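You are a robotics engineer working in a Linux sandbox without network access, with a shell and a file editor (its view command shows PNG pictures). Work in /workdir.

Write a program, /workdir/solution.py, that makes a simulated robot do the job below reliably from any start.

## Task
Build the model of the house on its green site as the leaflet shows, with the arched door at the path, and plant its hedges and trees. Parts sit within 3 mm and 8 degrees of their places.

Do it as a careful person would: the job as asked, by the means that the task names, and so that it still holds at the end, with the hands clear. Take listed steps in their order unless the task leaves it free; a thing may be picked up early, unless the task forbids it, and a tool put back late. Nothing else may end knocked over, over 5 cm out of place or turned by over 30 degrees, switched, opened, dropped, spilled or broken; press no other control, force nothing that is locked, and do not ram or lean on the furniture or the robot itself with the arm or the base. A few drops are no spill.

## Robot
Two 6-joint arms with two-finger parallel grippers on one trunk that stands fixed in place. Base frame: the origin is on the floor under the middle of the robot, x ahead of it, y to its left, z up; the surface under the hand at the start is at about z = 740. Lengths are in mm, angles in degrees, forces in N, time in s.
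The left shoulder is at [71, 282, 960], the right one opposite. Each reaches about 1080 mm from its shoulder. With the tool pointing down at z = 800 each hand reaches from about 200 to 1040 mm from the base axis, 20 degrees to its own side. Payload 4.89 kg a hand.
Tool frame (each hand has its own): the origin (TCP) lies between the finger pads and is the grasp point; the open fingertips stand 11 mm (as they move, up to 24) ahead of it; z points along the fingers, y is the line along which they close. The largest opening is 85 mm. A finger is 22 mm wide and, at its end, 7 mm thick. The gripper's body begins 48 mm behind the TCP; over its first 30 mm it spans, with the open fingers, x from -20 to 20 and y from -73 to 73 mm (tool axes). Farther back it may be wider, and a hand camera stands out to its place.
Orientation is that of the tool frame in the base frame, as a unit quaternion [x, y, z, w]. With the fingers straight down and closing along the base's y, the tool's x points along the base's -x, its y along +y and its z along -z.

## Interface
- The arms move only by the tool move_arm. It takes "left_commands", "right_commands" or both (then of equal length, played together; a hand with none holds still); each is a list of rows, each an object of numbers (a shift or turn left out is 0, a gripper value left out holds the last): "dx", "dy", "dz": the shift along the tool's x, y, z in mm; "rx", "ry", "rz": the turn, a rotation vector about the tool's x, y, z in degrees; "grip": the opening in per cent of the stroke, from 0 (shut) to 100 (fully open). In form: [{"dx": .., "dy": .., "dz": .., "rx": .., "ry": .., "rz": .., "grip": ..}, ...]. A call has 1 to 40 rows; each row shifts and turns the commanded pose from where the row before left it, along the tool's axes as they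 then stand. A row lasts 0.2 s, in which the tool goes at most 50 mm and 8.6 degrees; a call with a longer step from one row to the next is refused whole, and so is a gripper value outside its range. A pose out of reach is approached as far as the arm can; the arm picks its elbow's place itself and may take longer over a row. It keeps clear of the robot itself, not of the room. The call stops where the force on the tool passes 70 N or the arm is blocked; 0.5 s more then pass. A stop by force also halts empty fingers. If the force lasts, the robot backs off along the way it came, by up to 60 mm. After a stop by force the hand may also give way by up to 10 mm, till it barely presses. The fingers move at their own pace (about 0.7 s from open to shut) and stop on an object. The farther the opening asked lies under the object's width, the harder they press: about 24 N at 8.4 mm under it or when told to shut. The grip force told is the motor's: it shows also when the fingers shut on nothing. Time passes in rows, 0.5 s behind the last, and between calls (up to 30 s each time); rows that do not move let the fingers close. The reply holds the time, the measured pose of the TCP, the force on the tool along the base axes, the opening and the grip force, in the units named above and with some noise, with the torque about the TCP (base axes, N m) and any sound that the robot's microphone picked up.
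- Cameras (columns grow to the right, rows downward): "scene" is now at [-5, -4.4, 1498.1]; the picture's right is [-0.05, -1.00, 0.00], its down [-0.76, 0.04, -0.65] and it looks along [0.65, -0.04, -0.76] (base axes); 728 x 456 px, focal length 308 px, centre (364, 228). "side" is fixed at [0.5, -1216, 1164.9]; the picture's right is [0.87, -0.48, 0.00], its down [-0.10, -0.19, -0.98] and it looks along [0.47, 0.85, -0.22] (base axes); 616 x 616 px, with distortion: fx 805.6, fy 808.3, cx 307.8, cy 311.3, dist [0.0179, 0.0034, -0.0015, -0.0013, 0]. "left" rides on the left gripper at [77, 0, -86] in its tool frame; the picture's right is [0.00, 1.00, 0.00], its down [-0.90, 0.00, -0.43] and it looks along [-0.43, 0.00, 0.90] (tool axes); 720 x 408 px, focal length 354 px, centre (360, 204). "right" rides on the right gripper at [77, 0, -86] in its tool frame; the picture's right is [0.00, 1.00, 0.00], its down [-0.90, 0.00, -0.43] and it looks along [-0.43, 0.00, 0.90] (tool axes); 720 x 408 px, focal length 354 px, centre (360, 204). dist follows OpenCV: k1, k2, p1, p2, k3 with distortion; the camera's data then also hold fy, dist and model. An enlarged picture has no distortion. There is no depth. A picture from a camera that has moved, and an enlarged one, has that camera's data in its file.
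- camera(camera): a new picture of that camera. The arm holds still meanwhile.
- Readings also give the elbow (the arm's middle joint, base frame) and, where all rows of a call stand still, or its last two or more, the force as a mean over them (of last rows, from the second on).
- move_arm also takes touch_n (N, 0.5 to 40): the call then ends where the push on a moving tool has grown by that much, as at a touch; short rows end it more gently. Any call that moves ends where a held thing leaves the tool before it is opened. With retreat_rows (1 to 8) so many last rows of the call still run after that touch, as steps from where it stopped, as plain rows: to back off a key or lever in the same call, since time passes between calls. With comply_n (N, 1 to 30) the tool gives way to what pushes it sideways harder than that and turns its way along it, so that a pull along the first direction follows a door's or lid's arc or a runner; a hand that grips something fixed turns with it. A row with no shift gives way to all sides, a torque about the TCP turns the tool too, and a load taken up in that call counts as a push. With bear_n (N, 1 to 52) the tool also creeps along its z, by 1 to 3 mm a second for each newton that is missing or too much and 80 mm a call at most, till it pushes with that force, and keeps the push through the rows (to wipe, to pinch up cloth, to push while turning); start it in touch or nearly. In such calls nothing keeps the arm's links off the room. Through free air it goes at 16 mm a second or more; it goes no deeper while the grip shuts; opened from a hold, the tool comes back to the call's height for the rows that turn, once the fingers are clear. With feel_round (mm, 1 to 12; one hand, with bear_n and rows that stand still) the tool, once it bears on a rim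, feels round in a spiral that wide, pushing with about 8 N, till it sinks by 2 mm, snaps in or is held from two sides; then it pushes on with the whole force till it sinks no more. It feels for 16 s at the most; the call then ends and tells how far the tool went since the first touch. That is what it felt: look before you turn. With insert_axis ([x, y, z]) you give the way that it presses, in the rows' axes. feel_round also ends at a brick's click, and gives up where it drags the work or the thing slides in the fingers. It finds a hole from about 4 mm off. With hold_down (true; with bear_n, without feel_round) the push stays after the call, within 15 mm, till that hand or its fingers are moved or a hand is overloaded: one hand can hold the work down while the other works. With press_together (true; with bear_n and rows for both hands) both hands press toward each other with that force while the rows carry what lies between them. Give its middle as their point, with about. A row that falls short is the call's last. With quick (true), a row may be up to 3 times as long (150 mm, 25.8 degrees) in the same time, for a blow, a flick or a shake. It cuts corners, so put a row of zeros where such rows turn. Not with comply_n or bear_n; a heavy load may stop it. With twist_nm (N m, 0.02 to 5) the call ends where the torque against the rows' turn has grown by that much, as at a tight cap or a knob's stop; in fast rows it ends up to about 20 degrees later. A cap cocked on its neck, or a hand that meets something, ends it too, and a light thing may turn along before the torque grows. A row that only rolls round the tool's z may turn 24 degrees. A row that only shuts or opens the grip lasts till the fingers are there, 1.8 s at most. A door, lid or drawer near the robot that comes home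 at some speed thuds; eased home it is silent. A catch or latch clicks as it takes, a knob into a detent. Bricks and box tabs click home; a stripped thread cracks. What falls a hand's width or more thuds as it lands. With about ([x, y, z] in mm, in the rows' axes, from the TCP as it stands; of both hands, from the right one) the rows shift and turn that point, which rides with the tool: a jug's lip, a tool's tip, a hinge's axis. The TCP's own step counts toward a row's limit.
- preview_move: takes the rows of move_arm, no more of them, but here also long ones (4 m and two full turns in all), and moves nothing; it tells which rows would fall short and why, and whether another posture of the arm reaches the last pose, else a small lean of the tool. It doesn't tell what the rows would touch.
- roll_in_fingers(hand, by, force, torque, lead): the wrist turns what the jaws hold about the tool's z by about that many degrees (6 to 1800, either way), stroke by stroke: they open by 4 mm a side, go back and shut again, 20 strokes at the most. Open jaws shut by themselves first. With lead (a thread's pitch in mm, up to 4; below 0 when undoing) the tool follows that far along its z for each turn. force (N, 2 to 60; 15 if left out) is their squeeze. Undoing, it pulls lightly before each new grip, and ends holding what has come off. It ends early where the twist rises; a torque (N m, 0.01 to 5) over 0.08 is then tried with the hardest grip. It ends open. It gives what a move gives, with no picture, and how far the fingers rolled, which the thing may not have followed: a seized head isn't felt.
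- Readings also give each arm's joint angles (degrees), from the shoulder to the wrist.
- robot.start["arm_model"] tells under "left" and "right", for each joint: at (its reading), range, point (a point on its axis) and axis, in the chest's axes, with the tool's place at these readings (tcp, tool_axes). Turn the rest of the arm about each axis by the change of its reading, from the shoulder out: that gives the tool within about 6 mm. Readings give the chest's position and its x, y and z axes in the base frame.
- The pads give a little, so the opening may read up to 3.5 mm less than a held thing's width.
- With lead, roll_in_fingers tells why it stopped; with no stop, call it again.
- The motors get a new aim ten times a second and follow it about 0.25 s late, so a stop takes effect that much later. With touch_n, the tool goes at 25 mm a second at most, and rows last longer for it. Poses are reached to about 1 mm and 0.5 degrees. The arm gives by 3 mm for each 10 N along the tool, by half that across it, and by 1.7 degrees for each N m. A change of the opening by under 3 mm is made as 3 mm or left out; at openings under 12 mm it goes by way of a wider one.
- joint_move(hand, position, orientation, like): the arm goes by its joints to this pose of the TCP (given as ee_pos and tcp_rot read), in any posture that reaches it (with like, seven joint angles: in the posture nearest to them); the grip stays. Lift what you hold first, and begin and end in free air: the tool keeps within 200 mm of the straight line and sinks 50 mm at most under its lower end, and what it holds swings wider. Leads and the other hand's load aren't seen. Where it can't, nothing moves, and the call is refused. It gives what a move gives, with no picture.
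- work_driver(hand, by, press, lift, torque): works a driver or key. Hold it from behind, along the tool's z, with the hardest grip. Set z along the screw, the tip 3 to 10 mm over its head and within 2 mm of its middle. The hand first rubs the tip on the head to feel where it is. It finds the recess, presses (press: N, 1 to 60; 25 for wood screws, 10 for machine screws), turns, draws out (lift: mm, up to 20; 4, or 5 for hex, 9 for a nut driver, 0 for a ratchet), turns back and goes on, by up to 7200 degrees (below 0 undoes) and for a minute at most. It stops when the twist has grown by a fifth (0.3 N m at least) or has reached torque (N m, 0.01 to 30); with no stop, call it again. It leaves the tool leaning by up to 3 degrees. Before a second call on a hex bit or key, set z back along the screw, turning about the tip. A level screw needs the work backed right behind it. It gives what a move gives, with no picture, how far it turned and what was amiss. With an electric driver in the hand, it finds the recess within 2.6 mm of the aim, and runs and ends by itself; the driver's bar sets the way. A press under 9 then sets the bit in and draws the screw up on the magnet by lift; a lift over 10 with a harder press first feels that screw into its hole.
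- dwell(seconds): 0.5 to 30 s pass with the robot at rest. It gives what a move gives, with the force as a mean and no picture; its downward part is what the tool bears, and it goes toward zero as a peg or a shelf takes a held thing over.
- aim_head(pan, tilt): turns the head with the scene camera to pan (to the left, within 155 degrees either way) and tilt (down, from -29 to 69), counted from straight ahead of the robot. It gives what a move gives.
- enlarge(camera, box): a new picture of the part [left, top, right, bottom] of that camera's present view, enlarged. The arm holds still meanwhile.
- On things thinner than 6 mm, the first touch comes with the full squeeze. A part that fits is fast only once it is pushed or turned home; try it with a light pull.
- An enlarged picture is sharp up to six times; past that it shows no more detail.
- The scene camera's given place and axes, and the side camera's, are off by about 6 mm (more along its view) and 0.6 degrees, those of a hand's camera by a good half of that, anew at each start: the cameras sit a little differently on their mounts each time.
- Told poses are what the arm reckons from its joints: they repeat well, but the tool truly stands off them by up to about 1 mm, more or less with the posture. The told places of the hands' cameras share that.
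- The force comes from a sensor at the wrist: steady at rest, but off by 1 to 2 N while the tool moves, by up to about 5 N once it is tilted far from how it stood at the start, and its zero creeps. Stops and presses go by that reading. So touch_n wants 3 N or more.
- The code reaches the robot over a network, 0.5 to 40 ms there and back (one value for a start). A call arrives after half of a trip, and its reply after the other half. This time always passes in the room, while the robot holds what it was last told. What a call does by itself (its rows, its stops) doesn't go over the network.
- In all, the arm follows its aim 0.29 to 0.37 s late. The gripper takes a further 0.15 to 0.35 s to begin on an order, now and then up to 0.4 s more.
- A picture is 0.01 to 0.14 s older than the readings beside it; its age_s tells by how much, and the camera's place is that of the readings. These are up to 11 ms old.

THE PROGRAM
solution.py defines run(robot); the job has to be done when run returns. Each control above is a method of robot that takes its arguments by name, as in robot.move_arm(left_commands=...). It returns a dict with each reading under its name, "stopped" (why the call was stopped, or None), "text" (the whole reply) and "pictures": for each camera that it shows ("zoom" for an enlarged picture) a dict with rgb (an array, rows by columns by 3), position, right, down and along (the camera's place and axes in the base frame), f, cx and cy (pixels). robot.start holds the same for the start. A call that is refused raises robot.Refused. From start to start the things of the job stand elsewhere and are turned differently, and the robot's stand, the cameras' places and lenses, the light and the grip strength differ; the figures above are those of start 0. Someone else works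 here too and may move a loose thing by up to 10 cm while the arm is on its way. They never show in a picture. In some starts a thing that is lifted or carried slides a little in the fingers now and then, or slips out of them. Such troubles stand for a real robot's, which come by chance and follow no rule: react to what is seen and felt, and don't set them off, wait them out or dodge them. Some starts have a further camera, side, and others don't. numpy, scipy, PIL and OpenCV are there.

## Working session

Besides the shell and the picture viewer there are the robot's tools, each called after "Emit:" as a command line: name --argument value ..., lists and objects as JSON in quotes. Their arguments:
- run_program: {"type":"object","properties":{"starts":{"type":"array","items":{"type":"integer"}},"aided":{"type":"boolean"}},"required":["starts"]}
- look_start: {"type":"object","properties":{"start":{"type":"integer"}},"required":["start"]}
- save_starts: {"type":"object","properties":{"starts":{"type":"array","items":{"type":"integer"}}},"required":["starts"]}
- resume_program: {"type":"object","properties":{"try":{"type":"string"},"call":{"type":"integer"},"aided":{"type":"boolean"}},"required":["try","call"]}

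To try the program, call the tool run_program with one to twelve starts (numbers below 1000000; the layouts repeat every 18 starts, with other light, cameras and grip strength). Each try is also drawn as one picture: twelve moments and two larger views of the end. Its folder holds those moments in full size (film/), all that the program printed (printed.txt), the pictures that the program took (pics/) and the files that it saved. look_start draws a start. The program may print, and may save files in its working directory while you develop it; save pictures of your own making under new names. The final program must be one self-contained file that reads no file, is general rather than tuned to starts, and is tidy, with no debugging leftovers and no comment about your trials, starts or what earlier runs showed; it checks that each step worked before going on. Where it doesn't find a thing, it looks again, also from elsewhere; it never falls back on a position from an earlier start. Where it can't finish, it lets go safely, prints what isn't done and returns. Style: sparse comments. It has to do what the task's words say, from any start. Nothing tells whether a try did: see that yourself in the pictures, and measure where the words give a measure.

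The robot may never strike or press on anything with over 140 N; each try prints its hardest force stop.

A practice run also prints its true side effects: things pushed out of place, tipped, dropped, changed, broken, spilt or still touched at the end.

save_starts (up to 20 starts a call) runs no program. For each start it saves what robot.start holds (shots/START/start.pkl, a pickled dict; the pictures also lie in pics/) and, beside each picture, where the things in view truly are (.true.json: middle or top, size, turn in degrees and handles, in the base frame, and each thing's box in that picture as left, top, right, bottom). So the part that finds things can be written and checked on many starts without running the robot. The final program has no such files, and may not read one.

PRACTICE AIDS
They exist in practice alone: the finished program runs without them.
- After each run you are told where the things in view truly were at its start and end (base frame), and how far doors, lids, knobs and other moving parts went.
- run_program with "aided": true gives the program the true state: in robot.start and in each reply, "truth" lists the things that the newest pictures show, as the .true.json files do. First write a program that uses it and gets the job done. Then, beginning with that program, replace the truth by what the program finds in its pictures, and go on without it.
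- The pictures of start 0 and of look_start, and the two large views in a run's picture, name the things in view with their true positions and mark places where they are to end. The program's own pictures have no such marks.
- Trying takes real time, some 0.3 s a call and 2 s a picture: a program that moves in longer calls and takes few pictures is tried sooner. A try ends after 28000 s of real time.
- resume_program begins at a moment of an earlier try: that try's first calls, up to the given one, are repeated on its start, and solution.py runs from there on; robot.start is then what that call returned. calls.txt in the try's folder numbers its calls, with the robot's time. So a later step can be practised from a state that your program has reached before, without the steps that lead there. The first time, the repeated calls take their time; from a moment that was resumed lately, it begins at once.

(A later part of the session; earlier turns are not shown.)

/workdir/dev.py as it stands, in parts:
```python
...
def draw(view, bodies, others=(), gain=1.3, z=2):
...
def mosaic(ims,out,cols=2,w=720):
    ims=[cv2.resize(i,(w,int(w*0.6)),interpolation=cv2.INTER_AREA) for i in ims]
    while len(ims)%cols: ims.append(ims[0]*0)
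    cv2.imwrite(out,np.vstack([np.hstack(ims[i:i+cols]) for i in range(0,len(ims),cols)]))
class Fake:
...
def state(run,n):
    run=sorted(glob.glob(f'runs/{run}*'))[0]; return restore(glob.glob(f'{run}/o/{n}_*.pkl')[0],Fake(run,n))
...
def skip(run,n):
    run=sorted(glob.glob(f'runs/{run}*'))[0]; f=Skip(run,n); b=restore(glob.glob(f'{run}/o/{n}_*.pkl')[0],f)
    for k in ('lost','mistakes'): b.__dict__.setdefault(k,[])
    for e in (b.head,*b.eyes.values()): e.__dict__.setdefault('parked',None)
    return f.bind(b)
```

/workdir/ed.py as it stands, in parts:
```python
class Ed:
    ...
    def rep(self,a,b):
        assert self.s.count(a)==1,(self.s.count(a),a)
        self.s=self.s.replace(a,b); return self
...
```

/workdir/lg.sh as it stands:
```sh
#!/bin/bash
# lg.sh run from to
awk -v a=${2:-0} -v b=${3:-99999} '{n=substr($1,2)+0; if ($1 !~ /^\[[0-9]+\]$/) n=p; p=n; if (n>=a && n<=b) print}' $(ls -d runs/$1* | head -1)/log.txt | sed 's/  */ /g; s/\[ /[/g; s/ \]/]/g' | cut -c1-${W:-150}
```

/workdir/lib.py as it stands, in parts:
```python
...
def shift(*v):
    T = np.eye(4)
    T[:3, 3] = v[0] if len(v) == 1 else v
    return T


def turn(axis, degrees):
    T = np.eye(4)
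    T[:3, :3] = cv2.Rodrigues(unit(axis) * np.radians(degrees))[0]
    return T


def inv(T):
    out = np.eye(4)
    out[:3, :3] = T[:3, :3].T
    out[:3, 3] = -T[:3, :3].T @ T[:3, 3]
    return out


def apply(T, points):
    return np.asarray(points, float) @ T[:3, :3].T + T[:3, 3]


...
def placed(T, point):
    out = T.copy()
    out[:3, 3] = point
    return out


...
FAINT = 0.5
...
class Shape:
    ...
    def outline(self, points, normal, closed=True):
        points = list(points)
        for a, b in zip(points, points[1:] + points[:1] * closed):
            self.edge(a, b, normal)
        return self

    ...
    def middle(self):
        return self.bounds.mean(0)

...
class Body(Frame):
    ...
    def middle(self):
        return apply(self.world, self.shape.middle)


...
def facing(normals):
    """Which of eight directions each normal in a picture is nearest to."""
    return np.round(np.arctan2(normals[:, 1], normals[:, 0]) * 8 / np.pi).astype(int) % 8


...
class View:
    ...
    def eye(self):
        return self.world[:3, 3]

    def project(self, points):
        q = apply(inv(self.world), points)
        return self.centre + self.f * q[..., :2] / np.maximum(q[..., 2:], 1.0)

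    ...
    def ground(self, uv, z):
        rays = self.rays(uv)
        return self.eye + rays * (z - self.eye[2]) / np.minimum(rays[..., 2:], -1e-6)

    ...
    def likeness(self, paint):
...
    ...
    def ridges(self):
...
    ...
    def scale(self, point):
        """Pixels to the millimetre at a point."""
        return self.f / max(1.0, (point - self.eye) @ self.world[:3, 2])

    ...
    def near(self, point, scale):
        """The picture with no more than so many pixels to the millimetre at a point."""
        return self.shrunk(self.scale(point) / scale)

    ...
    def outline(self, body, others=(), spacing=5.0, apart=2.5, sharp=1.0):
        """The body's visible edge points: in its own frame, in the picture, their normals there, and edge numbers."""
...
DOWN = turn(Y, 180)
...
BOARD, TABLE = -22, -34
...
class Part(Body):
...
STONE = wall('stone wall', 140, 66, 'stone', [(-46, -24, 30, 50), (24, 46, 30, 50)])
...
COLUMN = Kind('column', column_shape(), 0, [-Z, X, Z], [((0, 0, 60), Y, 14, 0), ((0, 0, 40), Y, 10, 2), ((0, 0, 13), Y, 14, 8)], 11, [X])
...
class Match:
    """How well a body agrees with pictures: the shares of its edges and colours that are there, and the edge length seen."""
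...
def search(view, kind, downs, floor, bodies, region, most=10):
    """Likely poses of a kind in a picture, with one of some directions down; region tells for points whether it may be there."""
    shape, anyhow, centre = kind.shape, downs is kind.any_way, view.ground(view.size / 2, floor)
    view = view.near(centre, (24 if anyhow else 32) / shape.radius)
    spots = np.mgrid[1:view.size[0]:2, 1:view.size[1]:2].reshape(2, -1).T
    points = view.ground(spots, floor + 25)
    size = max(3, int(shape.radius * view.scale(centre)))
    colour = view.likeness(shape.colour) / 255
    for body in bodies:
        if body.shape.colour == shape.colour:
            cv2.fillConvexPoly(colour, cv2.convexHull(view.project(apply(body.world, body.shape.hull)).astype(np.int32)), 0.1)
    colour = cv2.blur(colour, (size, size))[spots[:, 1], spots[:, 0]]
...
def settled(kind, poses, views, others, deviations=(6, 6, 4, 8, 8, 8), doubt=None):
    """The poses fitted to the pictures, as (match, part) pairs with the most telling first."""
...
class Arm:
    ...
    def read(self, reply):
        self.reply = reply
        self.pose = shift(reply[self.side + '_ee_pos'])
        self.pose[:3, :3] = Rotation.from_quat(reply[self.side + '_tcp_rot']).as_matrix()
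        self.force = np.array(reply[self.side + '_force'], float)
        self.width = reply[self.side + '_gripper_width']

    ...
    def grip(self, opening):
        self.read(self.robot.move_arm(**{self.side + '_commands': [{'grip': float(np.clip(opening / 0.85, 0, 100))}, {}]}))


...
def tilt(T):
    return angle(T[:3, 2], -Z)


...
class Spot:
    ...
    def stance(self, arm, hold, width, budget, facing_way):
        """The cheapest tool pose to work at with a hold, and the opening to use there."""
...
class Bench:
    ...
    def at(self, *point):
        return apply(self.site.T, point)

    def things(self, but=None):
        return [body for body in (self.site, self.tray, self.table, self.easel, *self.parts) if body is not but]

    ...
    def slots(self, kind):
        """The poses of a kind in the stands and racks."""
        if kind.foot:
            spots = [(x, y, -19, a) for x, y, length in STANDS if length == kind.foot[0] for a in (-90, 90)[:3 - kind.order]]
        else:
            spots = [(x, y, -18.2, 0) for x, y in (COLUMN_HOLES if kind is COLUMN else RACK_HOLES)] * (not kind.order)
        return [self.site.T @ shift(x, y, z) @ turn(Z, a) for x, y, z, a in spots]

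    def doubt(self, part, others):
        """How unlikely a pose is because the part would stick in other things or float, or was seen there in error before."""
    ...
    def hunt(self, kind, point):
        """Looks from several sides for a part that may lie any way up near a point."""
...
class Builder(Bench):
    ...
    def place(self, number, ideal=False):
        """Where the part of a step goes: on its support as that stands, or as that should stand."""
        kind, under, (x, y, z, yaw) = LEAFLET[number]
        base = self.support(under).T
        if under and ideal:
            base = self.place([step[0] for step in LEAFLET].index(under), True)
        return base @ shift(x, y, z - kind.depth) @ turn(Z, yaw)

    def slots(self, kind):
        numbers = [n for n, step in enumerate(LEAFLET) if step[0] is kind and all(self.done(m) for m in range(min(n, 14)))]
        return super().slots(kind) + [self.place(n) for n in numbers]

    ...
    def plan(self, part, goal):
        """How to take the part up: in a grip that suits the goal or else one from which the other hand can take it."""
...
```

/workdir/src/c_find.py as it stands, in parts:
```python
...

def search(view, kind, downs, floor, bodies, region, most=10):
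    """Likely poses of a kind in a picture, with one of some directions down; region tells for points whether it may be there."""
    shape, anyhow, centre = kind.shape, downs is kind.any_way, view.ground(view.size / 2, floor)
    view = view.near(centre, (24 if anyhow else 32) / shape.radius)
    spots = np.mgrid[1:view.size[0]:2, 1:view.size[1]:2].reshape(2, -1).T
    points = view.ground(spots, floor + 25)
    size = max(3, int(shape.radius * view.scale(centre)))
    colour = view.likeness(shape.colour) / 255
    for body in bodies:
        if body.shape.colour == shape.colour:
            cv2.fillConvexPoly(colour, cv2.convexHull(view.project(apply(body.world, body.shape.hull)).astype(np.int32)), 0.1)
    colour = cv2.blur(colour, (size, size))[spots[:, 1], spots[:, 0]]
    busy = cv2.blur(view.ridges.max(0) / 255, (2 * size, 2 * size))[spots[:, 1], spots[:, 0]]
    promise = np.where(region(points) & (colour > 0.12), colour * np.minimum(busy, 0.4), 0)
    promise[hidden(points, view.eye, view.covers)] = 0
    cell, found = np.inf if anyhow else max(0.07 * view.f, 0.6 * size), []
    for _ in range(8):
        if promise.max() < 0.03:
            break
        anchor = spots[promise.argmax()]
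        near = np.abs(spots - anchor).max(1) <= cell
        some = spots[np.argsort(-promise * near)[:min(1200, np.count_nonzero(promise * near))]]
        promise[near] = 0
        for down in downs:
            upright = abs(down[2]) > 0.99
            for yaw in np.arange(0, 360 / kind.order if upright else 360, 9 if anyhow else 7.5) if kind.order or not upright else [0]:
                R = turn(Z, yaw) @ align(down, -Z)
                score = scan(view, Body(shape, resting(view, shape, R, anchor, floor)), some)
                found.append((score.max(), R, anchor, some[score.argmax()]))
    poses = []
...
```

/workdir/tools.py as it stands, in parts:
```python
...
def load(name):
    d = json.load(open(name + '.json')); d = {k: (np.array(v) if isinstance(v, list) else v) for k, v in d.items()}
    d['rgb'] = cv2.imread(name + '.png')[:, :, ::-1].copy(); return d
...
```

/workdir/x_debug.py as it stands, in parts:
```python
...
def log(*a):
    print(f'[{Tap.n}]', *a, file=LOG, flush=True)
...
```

```bash
cd /workdir && cat >> dev.py <<'E'
def hunt_views(run,n,kind,site_point):
    b=skip(run,n); got=[]
    b.look_for=lambda kind,views,searched,region,ways,bar: got.append((views,searched,region))
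    b.hunt(kind,b.at(*site_point)); del b.look_for
    return (b,)+got[0]
E
cat > t18.py <<'E'
from dev import *
kind=STONE
b,views,searched,region=hunt_views('029_start54004',140,kind,(20,242,14))
others=b.things()
for T0 in b.slots(kind):
  P=[T0@shift(0,0,up)@turn(X,lean) for lean in (-30,-20,-10,10,20,30) for up in (1,)]
  for m,p in settled(kind,P,views,others,doubt=b.doubt)[:3]:
    print(round(m.quality,2),round(m.edges,2),round(m.colours,2),round(b.doubt(p,others),2),p.middle.round(1),round(tilt(p.T@DOWN),1))
    if m.quality>0.6: best=p
  print()
mosaic([draw(v,[best],others) for v in views],'v/a.jpg',3,640)
pickle.dump(best.T,open('/tmp/T.pkl','wb'))
E
python3 t18.py
```

```text
0.33 0.54 0.7 0.25 [859.4 291.6 787. ] 10.0
0.27 0.59 0.49 0.3 [848.2 293.2 777.5] 30.5
0.11 0.42 0.46 0.32 [869.2 293.  788.3] 7.8

0.81 0.94 0.7 0.06 [808.6 292.3 788.2] 24.3
0.64 0.78 0.56 0.07 [804.9 290.7 786.6] 27.9
0.48 0.54 0.55 0.07 [812.5 293.3 786.5] 13.1

0.25 0.57 0.51 0.3 [788.3 293.9 784.6] 25.5
0.19 0.7 0.16 0.06 [770.7 290.1 784.3] 5.8
0.16 0.41 0.57 0.3 [791.8 293.9 783.8] 30.5

0.14 0.48 0.24 0.06 [722.  291.6 782.9] 17.5
0.04 0.53 0.34 0.32 [754.  293.2 783.2] 31.7
-0.05 0.44 0.31 0.31 [738.8 296.8 786.9] 9.3

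0.24 0.33 0.36 0.0 [856.1  49.8 797.7] 12.2
0.21 0.38 0.41 0.14 [864.9  50.2 796.3] 23.8
0.17 0.35 0.4 0.15 [869.5  49.2 795.7] 29.5
```

```bash
cd /workdir && cat > t19.py <<'E'
from dev import *
b=state('029_start54004',153)
T=pickle.load(open('/tmp/T.pkl','rb'))
p=Part(STONE,T); b.parts.append(p)
t=time.time(); plan=b.plan(p,b.place(2,True)); print(time.time()-t)
if plan: print(plan.cost,plan.arm.side,plan.grip.T[:3,3],plan.grip.width,plan.stance.cost,tilt(plan.stance.T),plan.stance.opening,plan.stance.T[:3,3])
print(apply(inv(b.site.T)@T,STONE.shape.hull).round(1))
E
python3 t19.py; grep -n "STANDS" src/b_models.py; sed -n '/^def tray_shape/,/^def /p' src/b_models.py
```

```text
5.0477354526519775
[[ 17.2 310.4 -17.4]
 [-13.6 310.6  40.9]
 [ 22.5 310.4 -14.6]
 [ -8.3 310.6  43.7]
 [ 17.  170.4 -17. ]
 [-13.9 170.6  41.4]
 [ 22.3 170.4 -14.2]
 [ -8.6 170.6  44.2]]
35:STANDS = [(x, 242, 140) for x in (63, 20, -23, -66)] + [(x, 384, 95) for x in (63, 20, -23, -66)] + [(-109, 384, 60)]
61:    for x, y, length in STANDS:
def tray_shape():
    """The board that the site lies on, with the stands for the parts."""
    shape = Shape().box((-240, 90), (-460, 440), (TABLE, BOARD))
    for x, y, length in STANDS:
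        shape.box(span(x, 17.5), span(y, length + 8), (BOARD, -11.3))
    return shape.box((-195.5, -173.5), (340, 420), (BOARD, -7.2)).box((-170, 20.5), (-427.7, -403.5), (BOARD, -7.2))


def easel_shape():
```

```bash
cd /workdir && for f in runs/02[0-9]*/log.txt; do grep -A14 -h "slipped out" $f | grep -m9 HUNT | sed 's/array//g; s/  */ /g' | cut -c1-85 | sed "s|^|$(echo $f | cut -d/ -f2) |"; done | awk '{$3="";$4=""; print}' | cut -c1-100 | grep -E "wall|partition"; W=175 ./lg.sh 029_start18001 | grep -E "STEP [67]|TROUBLE|HUNT|WAY|SURVEY|plan|inspect|DONE [67]" | awk '/STEP 6/{p=1} p' | head -48 | cut -c1-110
```

```text
020_start8 [420]   short slatted wall missing 0 (([ 15.1, 182.5, -3.2]), 84, ([-0.3, -0.6
023_start15 [63]   partition missing 0 (([ -2.4, -56.6, 2.9]), 90, ([ 0.2, 0.4, -1.4, 90.
025_start18 [178]   tall glazed wall missing 0 (([ 19.9, 383.7, 13.5]), 0, '')
025_start25 [211]   short white wall missing 0 (([ 23.7, 344.5, -8.1]), 90, '')
026_start20001 [391]   low glazed wall missing 0 (([-62.5, 367.3, 16.1]), 0, '')
026_start20001 [415]   low glazed wall missing 0 (([-32.8, 288.4, 0.9]), 38, '')
026_start30 [359]   long slatted wall missing 0 (([-62.2, 242. , 7.6]), 9, '')
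026_start34 [122]   stone wall missing 0 (([ 24.8, 242.2, 13.6]), 9, '')
028_start1000 [64]   partition missing 0 (([-32.4, 37.5, 2.8]), 90, ([-0.2, 0.8, -0.8, 90. ]
028_start1000 [261]   short white wall missing 0 (([ 29.8, 217. , 21.9]), 0, ([-1.1, 0.3, -0
028_start14100 [64]   partition missing 0 (([-10.8, -18.5, 2.9]), 90, ([ 0. , 0.7, -0.6, 90.
028_start4101 [122]   stone wall missing 1
029_start54004 [150]   stone wall missing 1
029_start72007 [150]   arched wall missing 0 (([ 63.4, 242.1, 13.5]), 0, '')
[232] STEP 6 column
[232] plan 0s left 5.0 [0. 0. 46.] w14 stance -0.3 t0 o24
[237] inspect 1s [-184.9 354.3 -17.8 0.3 0.1 0.] 
[237] plan 0s left 5.0 [0. 0. 46.] w14 stance -0.3 t0 o24
[244] TROUBLE it slipped out of the fingers
[255] HUNT 19s column missing 1
[258] SURVEY 7s missing []
[258] STEP 6 column
[258] plan 13s None
[258] WAY OUT 0s
[258] TROUBLE there is no room to grip it
[266] HUNT 23s column missing 1
[269] SURVEY 13s missing ['column']
[269] STEP 6 column
[269] plan 1s left 7.2 [0. 0. 46.] w14 stance 2.0 t0 o24
[273] inspect 1s [-185. 406.1 -17.6 0. 0.1 -0.] 
[273] plan 1s left 6.9 [0. 0. 46.] w14 stance 1.7 t0 o24
[295] DONE 6 [0.3 0.2]
[295] STEP 7 column
[310] SURVEY 33s missing ['column']
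[318] HUNT 22s column missing 1
[326] HUNT 21s column missing 1
[334] HUNT 21s column missing 1
[341] HUNT 23s column missing 1
[348] HUNT 26s column missing 1
[356] HUNT 28s column missing 1
[364] HUNT 19s column missing 1
[372] HUNT 22s column missing 1
[379] HUNT 20s column missing 1
[386] HUNT 23s column missing 1
[386] TROUBLE it is not to be seen
[389] SURVEY 13s missing ['column']
[389] STEP 7 column
[402] SURVEY 40s missing ['column']
[410] HUNT 25s column missing 1
[418] HUNT 25s column missing 1
[426] HUNT 22s column missing 1
[433] HUNT 23s column missing 1
[440] HUNT 22s column missing 1
[448] HUNT 26s column missing 1
[456] HUNT 23s column missing 1
[464] HUNT 21s column missing 1
[471] HUNT 21s column missing 1
[478] HUNT 20s column missing 1
[478] TROUBLE it is not to be seen
[481] SURVEY 13s missing ['column']
[481] STEP 7 column
[494] SURVEY 33s missing ['column']
```

```bash
cd /workdir && W=175 ./lg.sh 029_start18001 494 700 | grep -E "STEP [78]|TROUBLE|HUNT|WAY|SURVEY|plan|inspect|DONE [67]" | head -20 | cut -c1-120; python3 - <<'E'
from dev import *
f=Fake('runs/029_start18001',0)
ns=[n for n in sorted(f.files) if 244<n<260]
ims=[]
for n in [ns[0],ns[1],ns[3],ns[4]]:
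    im=cv2.imread(f.files[n]); ims.append((255*(im/255.)**0.75).astype(np.uint8))
mosaic(ims,'v/a.jpg',2,720)
E
```

```text
[494] SURVEY 33s missing ['column']
[502] HUNT 20s column missing 1
[510] HUNT 20s column missing 1
[518] HUNT 19s column missing 1
[525] HUNT 16s column missing 1
[532] HUNT 16s column missing 1
[540] HUNT 19s column missing 0 (array([-126.6, 33.4, 6.]), 88, '')
[540] plan 2s left 41.5 [1.5 0. 59.1] w14 stance 11.4 t28 o24
[544] inspect 1s [-128.9 71.3 3.4 87. 2.6 3.2] 
[544] plan 2s left 40.9 [1.5 0. 59.1] w14 stance 10.8 t27 o24
[566] DONE 7 [0.3 0.4]
[566] STEP 8 canopy floor
[571] plan 0s right 7.6 [-12. 0. 23.] w22 stance 0.4 t0 o32
[575] inspect 1s [21.1 -271.9 -22.2 -0.2 -0.1 -0.] 
[575] plan 0s right 6.9 [-12. 0. 23.] w22 stance -0.3 t0 o32
[597] plan 0s left 7.4 [0. 0. 27.] w6 stance 0.1 t1 o16
[603] inspect 1s [-22.8 241.8 -19.4 -0.1 -0.2 -90.1] 
[603] plan 0s left 7.1 [0. 0. 27.] w6 stance -0.3 t0 o16
[629] plan 1s left 12.5 [0. 0. 27.] w6 stance -0.3 t1 o16
[634] inspect 1s [-66. 242.2 -19.6 -0. 0.5 -90.] 
```

View /workdir/v/a.jpg

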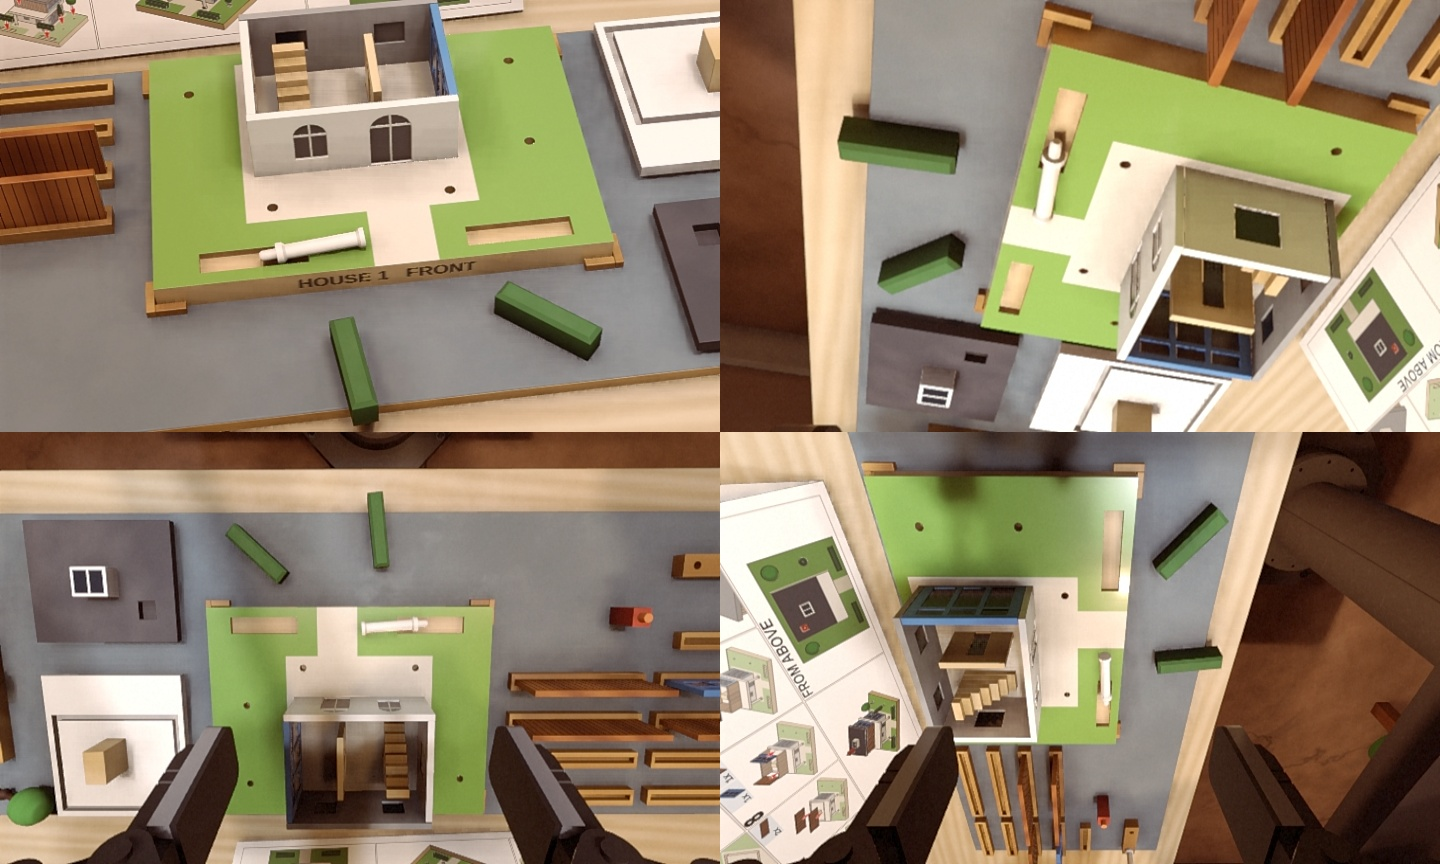

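```bash
cd /workdir && ls runs/029_start18001/o | sort -n | awk -F'[_.]' '$1>240 && $1<320' | tr '\n' ' '; cat > t20.py <<'E'
from dev import *
kind=COLUMN
b,views,searched,region=hunt_views('029_start18001',247,kind,(-100,40,14))
others=b.things(); floor=b.at(0,0,BOARD)[2]
R=np.eye(4); R[:3,:3]=Rotation.from_rotvec([87,2.6,3.2],degrees=True).as_matrix()
T=b.site.T@placed(R,[-128.9,71.3,3.4])
m,p=settled(kind,[T],views,others,doubt=b.doubt)[0]; true=p.middle
print('T',round(m.quality,2),round(m.edges,2),round(m.colours,2),round(b.doubt(p,others),2),[(round(Match(p,[v],others).edges,2),round(Match(p,[v],others).colours,2)) for v in views])
for v in searched:
  for downs,most in ((kind.rests,5),(kind.any_way,25)):
    P=search(v,kind,downs,floor,others,region,most)
    print([int(np.linalg.norm(Part(kind,T).middle-true)) for T in P])
mosaic([draw(v,[p],others) for v in views],'v/a.jpg',3,640)
E
ls runs/029_start18001/o | grep hunt | sort -n | head -1
```

```text
245_hunt.pkl 255.jpg 255_survey.pkl 258_hunt.pkl 258_step.pkl 266.jpg 266_survey.pkl 269_step.pkl 270_inspect.pkl 273.jpg 280_measure_load.pkl 283.jpg 286_measure_load.pkl 289.jpg 295.jpg 295_step.pkl 295_survey.pkl 310_hunt.pkl 318.jpg 318_hunt.pkl 245_hunt.pkl
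```

```bash
cd /workdir && sed -i 's/,247,/,245,/' t20.py && python3 t20.py
```

```text
T 0.81 0.81 0.84 0.01 [(np.float64(0.83), np.float64(0.77)), (np.float64(0.73), np.float64(0.82)), (np.float64(0.83), np.float64(0.86)), (np.float64(0.88), np.float64(0.9)), (np.float64(0.8), np.float64(0.84))]
[146, 142, 153, 61, 143]
[155, 36, 31, 136, 154, 101, 61, 98, 143, 155, 100, 28, 126, 134, 154, 121, 88, 84, 146, 30, 72, 34, 29, 134, 90]
[94, 101, 97, 104, 107]
[100, 47, 103, 46, 81, 47, 102, 106, 81, 80, 110, 108, 102, 117, 68, 105, 81, 64, 67, 119, 100, 108, 102, 63, 54]
[79, 76, 96, 77, 81]
[108, 44, 52, 54, 99, 127, 104, 94, 80, 71, 79, 85, 91, 74, 74, 79, 71, 80, 93, 97, 74, 54, 104, 110, 57]
```

```bash
cd /workdir && sed -n '/^class Mount/,/^def fit/p' src/a_core.py | head -250; sed -n '/^def column_shape/,/^def /p;/^def site_shape/,/^def /p' src/b_models.py
```

```text
class Mount(Frame):
    """How a camera truly sits, and what white looks like to it."""

    def __init__(self, T=None):
        super().__init__(T)
        self.anchor = np.eye(4)
        self.white = np.array([0.06, -0.13])


class View:
    """One picture; its camera is the told pose, then a slack of its own, then the mount's correction."""

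    def __init__(self, picture, mount, covers=(), play=(0.3, 0.03)):
        told = shift(picture['position'])
        told[:3, :3] = Rotation.from_matrix(np.c_[picture['right'], picture['down'], picture['along']]).as_matrix()
        self.slack = Frame(told)
        self.slack.anchor = told
        self.play = np.repeat(play, 3)
        self.mount = mount
        self.f, self.centre = float(picture['f']), np.array([picture['cx'], picture['cy']], float)
        self.rgb = np.ascontiguousarray(np.asarray(picture['rgb'])[:, :, :3])
        self.covers = list(covers)
        self.cache = {}

    @property
    def size(self):
        return np.array(self.rgb.shape[1::-1])

    @property
    def world(self):
        return self.slack.T @ self.mount.T

    @property
    def eye(self):
        return self.world[:3, 3]

    def project(self, points):
        q = apply(inv(self.world), points)
        return self.centre + self.f * q[..., :2] / np.maximum(q[..., 2:], 1.0)

    def inside(self, uv, margin=2):
        return ((uv > margin) & (uv < self.size - margin)).all(-1)

    def rays(self, uv):
        q = (np.asarray(uv, float) - self.centre) / self.f
        return np.concatenate([q, np.ones_like(q[..., :1])], -1) @ self.world[:3, :3].T

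    def ground(self, uv, z):
        rays = self.rays(uv)
        return self.eye + rays * (z - self.eye[2]) / np.minimum(rays[..., 2:], -1e-6)

    def cached(self, key, make):
        if key not in self.cache:
            self.cache[key] = make()
        return self.cache[key]

    @property
    def smooth(self):
        return self.cached('smooth', lambda: cv2.GaussianBlur(self.rgb.astype(np.float32), (0, 0), 0.7))

    @property
    def grain(self):
        def measure():
            step = (self.smooth[:, 2:] - self.smooth[:, :-2])[::3, ::3] / 2
            return max(0.4, float(np.median(np.linalg.norm(step, axis=-1))))
        return self.cached('grain', measure)

    @property
    def tones(self):
        def measure():
            r, g, b = np.log(self.smooth + 4).transpose(2, 0, 1)
            light = np.maximum(r, np.maximum(g, b))
            return np.dstack([r - g, b - g, light - np.percentile(light[::4, ::4], 90)])
        return self.cached('tones', measure)

    def likeness(self, paint):
        """How much each pixel looks like the paint, from 0 to 255."""
        def measure():
            shade, light, spreads = map(np.array, PAINTS[paint])
            bright = self.tones[..., 2]
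            lit = np.clip((bright - shade[2]) / (light[2] - shade[2]), 0, 1)[..., None]
            off = (self.tones[..., :2] - self.mount.white - shade[:2] - lit * (light - shade)[:2]) / spreads
            misfit = (off ** 2).sum(-1) + ((bright - np.clip(bright, shade[2] - 0.35, light[2] + 0.65)) / 0.2) ** 2
            return np.round(255 / (1 + (misfit / 2) ** 2)).astype(np.uint8)
        return self.cached((paint, *self.mount.white), measure)

    @property
    def ridges(self):
        """For eight directions: how clear an edge facing that way lies within a pixel, from 0 to 255."""
        def measure():
            gx, gy = (cv2.Sobel(self.smooth, -1, *d, scale=1 / 8) for d in ((1, 0), (0, 1)))
            xx, yy, xy = (cv2.GaussianBlur(a.sum(-1), (0, 0), 0.7) for a in (gx * gx, gy * gy, gx * gy))
            way = np.arctan2(2 * xy, xx - yy) / 2
            strength = np.hypot(2 * xy, xx - yy) ** 0.5
            clear = np.clip((strength - 1.3 * self.grain) / (1.5 * self.grain + 0.025 * self.smooth.max(-1)), 0, 1)
            layers = (np.round(255 * clear * np.cos(way - k * np.pi / 8) ** 8).astype(np.uint8) for k in range(8))
            return np.stack([cv2.dilate(layer, np.ones((3, 3))) for layer in layers])
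        return self.cached('ridges', measure)

    def edge_at(self, uv, normals):
        u, v = np.moveaxis(np.clip(uv, 0, self.size - 1).astype(int), -1, 0)
        return self.ridges[facing(normals), v, u] / 255

    def paint_at(self, uv, paint):
        return self.sample(self.likeness(paint), uv) / 255

    def scale(self, point):
        """Pixels to the millimetre at a point."""
        return self.f / max(1.0, (point - self.eye) @ self.world[:3, 2])

    def shrunk(self, by):
        steps = int(round(2 * np.log2(max(by, 1))))

        def make():
            small, factor = copy.copy(self), 2 ** (-steps / 2)
            small.rgb = cv2.resize(self.rgb, None, fx=factor, fy=factor, interpolation=cv2.INTER_AREA)
            small.f, small.centre, small.cache = self.f * factor, self.centre * factor, {'grain': max(0.5, self.grain * 0.8)}
            return small
        return self.cached(steps, make) if steps else self

    def near(self, point, scale):
        """The picture with no more than so many pixels to the millimetre at a point."""
        return self.shrunk(self.scale(point) / scale)

    def shows(self, body):
        return self.inside(self.project(body.middle), -body.shape.radius * self.scale(body.middle) / 2)

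    def skin(self, body, others=()):
        """The body's visible coloured points in the picture, and their paints."""
        W = body.world
        points, normals = apply(W, body.shape.skin[:, :3]), body.shape.skin[:, 3:] @ W[:3, :3].T
        uv = self.project(points)
        keep = np.flatnonzero(self.inside(uv) & ((normals * unit(self.eye - points)).sum(1) > 0.2))
        keep = keep[~hidden(points[keep], self.eye, [body, *others, *self.covers], 2.5)]
        return uv[keep], body.shape.paint[keep]

    def sample(self, image, uv):
        flat = (uv.reshape(-1, 2) - 0.5).astype(np.float32)
        flat = np.pad(flat, ((0, -len(flat) % 1024), (0, 0))).reshape(-1, 1024, 2)
        got = cv2.remap(image, flat, None, cv2.INTER_LINEAR, borderMode=cv2.BORDER_REPLICATE)
        return got.reshape(-1, *image.shape[2:])[:uv.size // 2].reshape(uv.shape[:-1] + image.shape[2:])

    def outline(self, body, others=(), spacing=5.0, apart=2.5, sharp=1.0):
        """The body's visible edge points: in its own frame, in the picture, their normals there, and edge numbers."""
        W, e = body.world, body.shape.edges
        to_eye = apply(inv(W), self.eye) - e[:, :3]
        first, second = (to_eye * e[:, 6:9]).sum(1) > 0, (to_eye * e[:, 9:12]).sum(1) > 0
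        e = e[np.where(e[:, 12] >= sharp, first | second, first ^ second)]
        uv = self.project(apply(W, e[:, :3]))
        keep = self.inside(uv, 4)
        e, uv = e[keep], uv[keep]
        along = unit(self.project(apply(W, e[:, :3] + 0.1 * e[:, 3:6])) - uv)
        cell = np.floor(uv / min(spacing, 2.5)).astype(np.int64)
        keep = np.unique(e[:, 13].astype(np.int64) * 1000000 + cell[:, 0] * 1000 + cell[:, 1], return_index=True)[1]
        covers = [body] + [b for b in list(others) + self.covers if b is not body]
        keep = keep[~hidden(apply(W, e[keep, :3]), self.eye, covers)]
        e, uv, along = e[keep], uv[keep], along[keep]
        keep = np.ones(len(e), bool)
        if apart and len(e):
            i, j = cKDTree(uv).query_pairs(apart + 1.5, output_type='ndarray').T
            across = np.abs(along[i, 0] * (uv[j] - uv[i])[:, 1] - along[i, 1] * (uv[j] - uv[i])[:, 0])
            crowded = (e[i, 13] != e[j, 13]) & (np.abs((along[i] * along[j]).sum(1)) > 0.9) & (across > 0.6) & (across < apart)
            keep[i[crowded]] = keep[j[crowded]] = False
        e, uv, along = e[keep], uv[keep], along[keep]
        cell = np.floor(uv / spacing).astype(np.int64)
        keep = np.unique(e[:, 13].astype(np.int64) * 1000000 + cell[:, 0] * 1000 + cell[:, 1], return_index=True)[1]
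        return e[keep, :3], uv[keep], along[keep] @ [[0, 1], [-1, 0]], e[keep, 13]

    def steps(self, uv, normals, reach, count=3):
        """Offsets along the normals to the strongest colour steps near each point, and their strengths."""
        s = np.arange(-int(reach) - 2, int(reach) + 3)
        along = normals @ [[0, -1], [1, 0]]
        grid = uv[:, None, None] + s[:, None, None] * normals[:, None, None] + np.array([-1.8, -0.6, 0.6, 1.8])[:, None] * along[:, None, None]
        profile = self.sample(self.smooth, grid).mean(2)
        slope = np.linalg.norm(profile[:, 2:] - profile[:, :-2], axis=-1) / 2
        left, mid, right = slope[:, :-2], slope[:, 1:-1], slope[:, 2:]
        peak = np.where((mid >= left) & (mid > right) & (mid > 1.7 * self.grain), mid, 0)
        peak[peak < 0.15 * peak.max(1, keepdims=True)] = 0
        offset = s[2:-2] + 0.5 * (left - right) / np.minimum(left - 2 * mid + right, -1e-6)
        best = np.argsort(-peak, 1)[:, :count]
        strength = np.take_along_axis(peak, best, 1) / self.grain
        return np.where(strength > 0, np.take_along_axis(offset, best, 1), 1e3), strength


class Result:
    def __init__(self):
        self.seen = {}  # (view, body): points looked for, points found
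        self.spread = {}  # frame: covariance of its twist

    def share(self, body=None, view=None):
        rows = [n for (v, b), n in self.seen.items() if body in (None, b) and view in (None, v)]
        return sum(n[1] for n in rows) / max(1, sum(n[0] for n in rows))

    def found(self, body=None, view=None):
        return sum(n[1] for (v, b), n in self.seen.items() if body in (None, b) and view in (None, v))


def fit(pairs, free, others=(), reaches=(8, 4, 2.5), spacing=5.0):
def site_shape():
    """The site's own frame lies on its top, in the middle of the house, with x away from the path."""
    shape = grooved(Shape('lawn').box((-145, 75), (-160, 140), (BOARD, 0)), 0)
    shape.rect(span(0, 56.5), span(38, 22.5), 0).rect(span(0, 60.5), span(-18, 6.5), 0)
    floor = [(-145, -44.2), (-96.2, -44.2), (-96.2, -78.2), (62.3, -78.2), (62.3, 78.2), (-96.2, 78.2), (-96.2, -1.9), (-145, -1.9)]
    shape.outline([(x, y, 0) for x, y in floor], Z, closed=False)
    for y in (75, -100):
        shape.rect(span(-127, 16.5), span(y, 70.5), 0)
    for x, y in ((-84, 60), (-84, -60), (35, 112), (40, -122), (-45, -122)):
        shape.ring(x, y, 0, 3.6)
    shape.patch((-105, 70), (-155, -85), (0, 0), Z, 'lawn').patch((-105, 70), (85, 135), (0, 0), Z, 'lawn')
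    return shape.patch((-92, -60), (-50, 50), (0, 0), Z, 'white').patch((-42, 42), (-8, 20), (0, 0), Z, 'white')


def tray_shape():
def column_shape():
    shape = pegged('white').lathe([(11, 7), (15, 7)], 'white').lathe([(15, 5), (66, 5)], 'white', (False, False))
    return shape.lathe([(66, 7), (69, 7)], 'white')


def tree_shape(crown, colour):
```

```bash
cd /workdir && grep -n "^FAINT\|^def facing" -A3 src/a_core.py | head -14; python3 - <<'E'
from ed import Ed
with Ed('src/a_core.py') as e:
    e.rep('''    def shows(self, body):''','''    def without(self, bodies):
        """The picture with the edges of known bodies faded out."""
        known, view = np.zeros_like(self.ridges), copy.copy(self)
        for body in bodies:
            _, uv, normals, _ = self.outline(body, bodies, 1.5, 0, FAINT)
            u, v = uv.astype(int).T
            for aside in (-1, 0, 1):
                known[(facing(normals) + aside) % 8, v, u] = 1
        known = np.stack([cv2.dilate(layer, np.ones((5, 5))) for layer in known])
        view.cache = dict(self.cache, ridges=np.where(known, self.ridges // 3, self.ridges))
        return view

    def shows(self, body):''')
with Ed('src/c_find.py') as e:
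    e.rep("view = view.near(centre, (24 if anyhow else 32) / shape.radius)","view = view.near(centre, (24 if anyhow else 32) / shape.radius).without(bodies)")
E
cp lib.py lib_old.py; ./build.sh; python3 t20.py
```

```text
106:FAINT = 0.5
107-
108-
109-def hull_planes(points):
--
318:def facing(normals):
319-    """Which of eight directions each normal in a picture is nearest to."""
320-    return np.round(np.arctan2(normals[:, 1], normals[:, 0]) * 8 / np.pi).astype(int) % 8
321-
T 0.81 0.81 0.84 0.01 [(np.float64(0.83), np.float64(0.77)), (np.float64(0.73), np.float64(0.82)), (np.float64(0.83), np.float64(0.86)), (np.float64(0.88), np.float64(0.9)), (np.float64(0.8), np.float64(0.84))]
[158, 69, 38, 253, 56]
[152, 139, 135, 140, 129, 135, 30, 138, 137, 84, 33, 160, 141, 85, 130, 89, 142, 97, 39, 164, 39, 88, 126, 142, 139]
[83, 98, 87, 160, 101]
[101, 134, 109, 158, 48, 162, 168, 160, 165, 157, 113, 161, 156, 154, 119, 45, 160, 88, 157, 116, 141, 155, 155, 120, 155]
[74, 92, 99, 80, 95]
[54, 52, 106, 121, 112, 104, 110, 169, 91, 71, 118, 94, 54, 113, 59, 96, 70, 82, 171, 52, 88, 131, 76, 71, 119]
```

```bash
cd /workdir && cat > t21.py <<'E'
from dev import *
kind=COLUMN
b,views,searched,region=hunt_views('029_start18001',245,kind,(-100,40,14))
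bodies=b.things(); floor=b.at(0,0,BOARD)[2]; shape=kind.shape
print(shape.radius,shape.colour,[(x.shape.colour) for x in bodies])
rows=[]
for view in searched:
    centre=view.ground(view.size/2,floor)
    view=view.near(centre,32/shape.radius).without(bodies)
    size = max(3, int(shape.radius * view.scale(centre)))
    colour = view.likeness(shape.colour) / 255
    for body in bodies:
        if body.shape.colour == shape.colour:
            cv2.fillConvexPoly(colour, cv2.convexHull(view.project(apply(body.world, body.shape.hull)).astype(np.int32)), 0.1)
    c0=colour.copy()
    colour = cv2.blur(colour, (size, size))
    busy = cv2.blur(view.ridges.max(0) / 255, (2 * size, 2 * size))
    pr=np.where(colour>0.12,colour*np.minimum(busy,0.4),0)
    g=lambda a:cv2.resize(np.clip(a*255,0,255).astype(np.uint8),(500,300))
    rows.append(np.hstack([g(c0),g(view.ridges.max(0)/255),g(pr*4)]))
cv2.imwrite('v/a.jpg',np.vstack(rows))
E
python3 t21.py
```

```text
35.20298282816387 white ['lawn', None, None, 'white', 'white', 'leaf', 'tan', 'crown', 'rust', 'blue', 'rust', 'rust', 'stone', 'blue', 'white', 'white', 'white', 'slate', 'oak', 'leaf', 'leaf', 'crown', 'brick']
```

View /workdir/v/a.jpg

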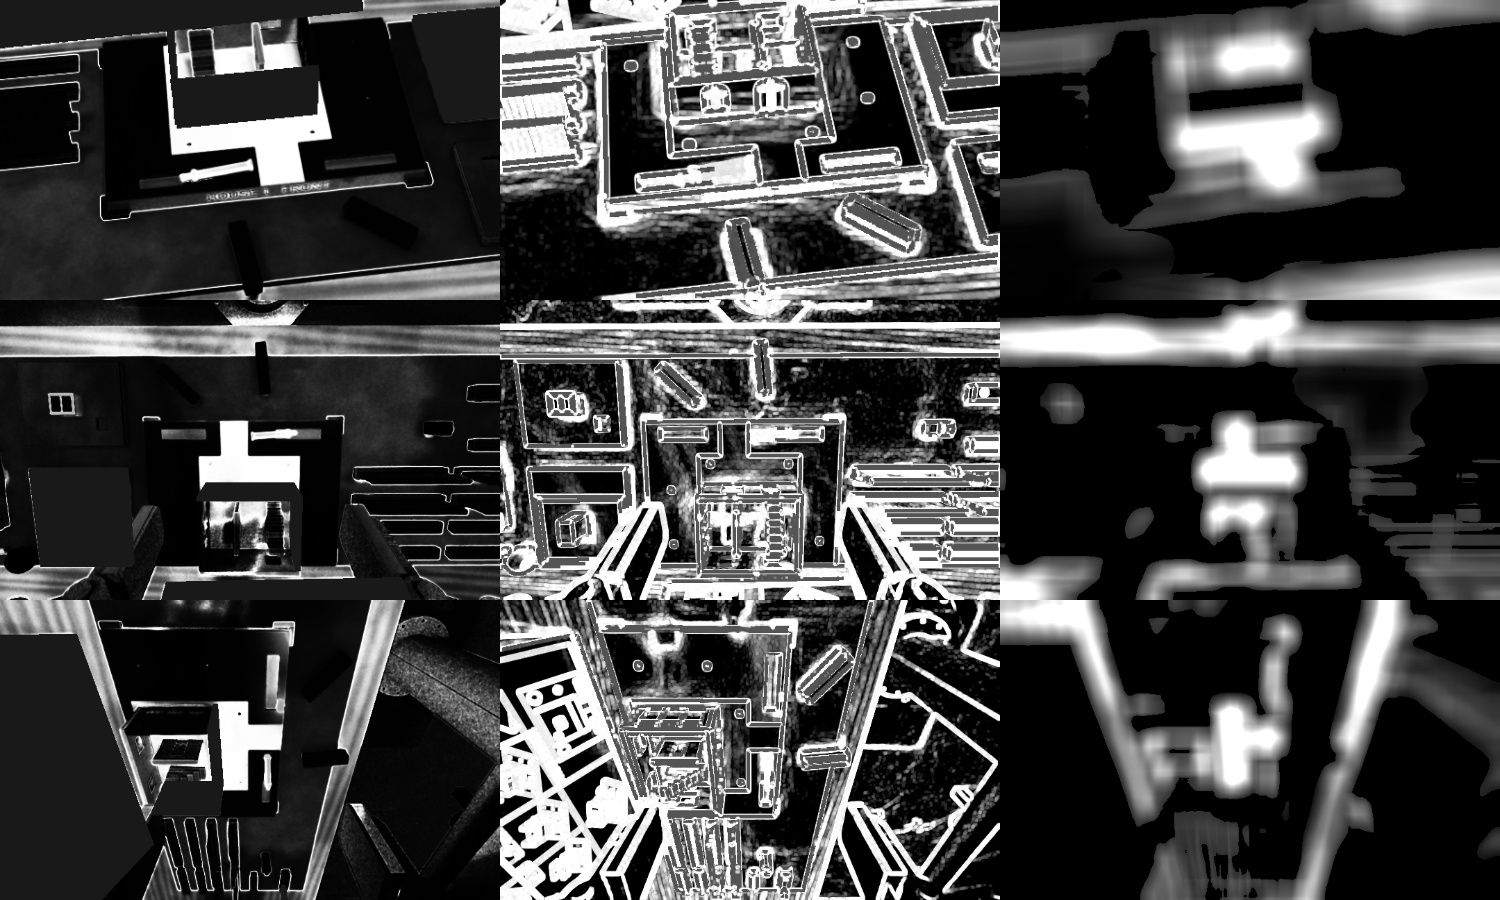

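```bash
cd /workdir && cat > hset.py <<'E'
import re,glob,pickle
out=[]
for run in sorted(glob.glob('runs/02[3-9]*')):
    try: L=open(run+'/log.txt').read().split('\n')
    except: continue
    hs=sorted(int(f.split('/')[-1].split('_')[0]) for f in glob.glob(run+'/o/*_hunt.pkl'))
    seen=0
    for l in L:
        m=re.match(r'\[(\d+)\] HUNT \S+ (.*?) missing (\d)(.*)',l)
        if m:
            n=int(m[1]); h=[x for x in hs if x<n]
            if not h: continue
            pos=re.search(r'array\(\[(.*?)\]\), (\d+)',m[4])
            out.append((run[5:],h[-1],n,m[2],int(m[3]),[float(x) for x in pos[1].split(',')] if pos else None,int(pos[2]) if pos else None))
pickle.dump(out,open('hset.pkl','wb'))
from collections import Counter
print(len(out),Counter((o[0],o[3]) for o in out if o[4]).most_common())
print([(o[0][:3]+'/'+o[0][9:],o[1],o[3]) for o in out if not o[4]])
E
python3 hset.py
```

```text
186 [(('026_start34', 'long slatted wall'), 91), (('029_start18001', 'column'), 27), (('029_start54004', 'stone wall'), 23), (('028_start12989', 'staircase'), 3), (('026_start29', 'short slatted wall'), 1), (('026_start34', 'roof'), 1), (('026_start34', 'short slatted wall'), 1), (('026_start34', 'low glazed wall'), 1), (('028_start4101', 'stone wall'), 1)]
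[('023/13', 534, 'round tree'), ('023/13', 561, 'round tree'), ('023/13', 648, 'hedge'), ('023/15', 53, 'partition'), ('023/15', 525, 'chimney'), ('023/17', 488, 'roof'), ('023/8', 286, 'canopy floor'), ('023/8', 490, 'roof'), ('023/8', 601, 'round tree'), ('025/18', 169, 'tall glazed wall'), ('025/21', 255, 'column'), ('025/21', 432, 'low glazed wall'), ('025/21', 663, 'hedge'), ('025/22', 450, 'roof'), ('025/25', 201, 'short white wall'), ('025/25', 220, 'short white wall'), ('025/27', 297, 'canopy floor'), ('025/27', 649, 'hedge'), ('026/20001', 381, 'low glazed wall'), ('026/20001', 405, 'low glazed wall'), ('026/30', 349, 'long slatted wall'), ('026/30', 476, 'roof'), ('026/34', 112, 'stone wall'), ('027/34', 556, 'roof'), ('028/1000', 54, 'partition'), ('028/1000', 251, 'short white wall'), ('028/1000', 619, 'round tree'), ('028/1000', 650, 'round tree'), ('028/11878', 580, 'round tree'), ('028/12989', 107, 'staircase'), ('028/14100', 54, 'partition'), ('028/4101', 130, 'stone wall'), ('028/8545', 305, 'canopy floor'), ('028/9656', 85, 'staircase'), ('029/18001', 532, 'column'), ('029/54004', 88, 'staircase'), ('029/72007', 140, 'arched wall')]
```

```bash
cd /workdir && python3 - <<'E'
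from ed import Ed
with Ed('src/a_core.py') as e:
    e.rep("cv2.dilate(layer, np.ones((5, 5))) for layer in known","cv2.dilate(layer, np.ones((7, 7))) for layer in known")
with Ed('src/c_find.py') as e:
    e.rep("def search(view, kind, downs, floor, bodies, region, most=10):","def search(view, kind, downs, floor, bodies, region, most, cells=8):")
    e.rep("    promise = np.where(region(points) & (colour > 0.12), colour * np.minimum(busy, 0.4), 0)\n",
          "    fill = 0.6 * np.median(np.ptp(shape.hull, axis=0)) / shape.radius  # of the window, at the most\n"
          "    promise = np.where(region(points) & (colour > 0.1), np.minimum(colour, fill) * np.minimum(busy, 0.4), 0)\n")
    e.rep("    for _ in range(8):\n        if promise.max() < 0.03:","    for _ in range(cells):\n        if promise.max() < 0.02:")
    e.rep("[:min(1200, np.count_nonzero(promise * near))]]","[:min(200 * cells, np.count_nonzero(promise * near))]]")
E
./build.sh; sed -i 's/P=search(v,kind,downs,floor,others,region,most)/t=time.time(); P=search(v,kind,downs,floor,others,region,most,int(sys.argv[1])); print(round(time.time()-t),end=" ")/' t20.py; python3 t20.py 8 | tail -6 | cut -c1-120; python3 t20.py 24 | tail -6 | cut -c1-120
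```

```text
1 [2, 8, 163, 160, 68]
1 [151, 30, 155, 135, 28, 25, 21, 12, 18, 27, 153, 6, 135, 6, 19, 127, 104, 91, 151, 146, 130, 54, 30, 148, 59]
1 [87, 106, 173, 89, 122]
2 [93, 161, 165, 161, 141, 139, 34, 156, 137, 156, 152, 157, 112, 158, 140, 99, 156, 32, 157, 95, 160, 35, 128, 152, 121
1 [242, 172, 245, 163, 163]
1 [45, 47, 20, 161, 8, 71, 74, 72, 122, 79, 67, 85, 91, 87, 81, 85, 72, 84, 113, 103, 167, 162, 64, 93, 73]
2 [2, 8, 163, 160, 68]
2 [35, 31, 35, 155, 134, 135, 152, 142, 21, 12, 18, 153, 6, 135, 157, 6, 22, 153, 19, 30, 127, 141, 104, 144, 28]
3 [166, 14, 87, 161, 166]
2 [134, 93, 161, 165, 161, 33, 160, 141, 117, 161, 139, 156, 137, 164, 156, 157, 156, 157, 152, 119, 112, 105, 140, 83, 
3 [40, 33, 3, 8, 91]
2 [50, 45, 20, 161, 8, 71, 74, 72, 109, 167, 122, 79, 67, 85, 91, 172, 87, 169, 81, 85, 72, 84, 113, 105, 83]
```

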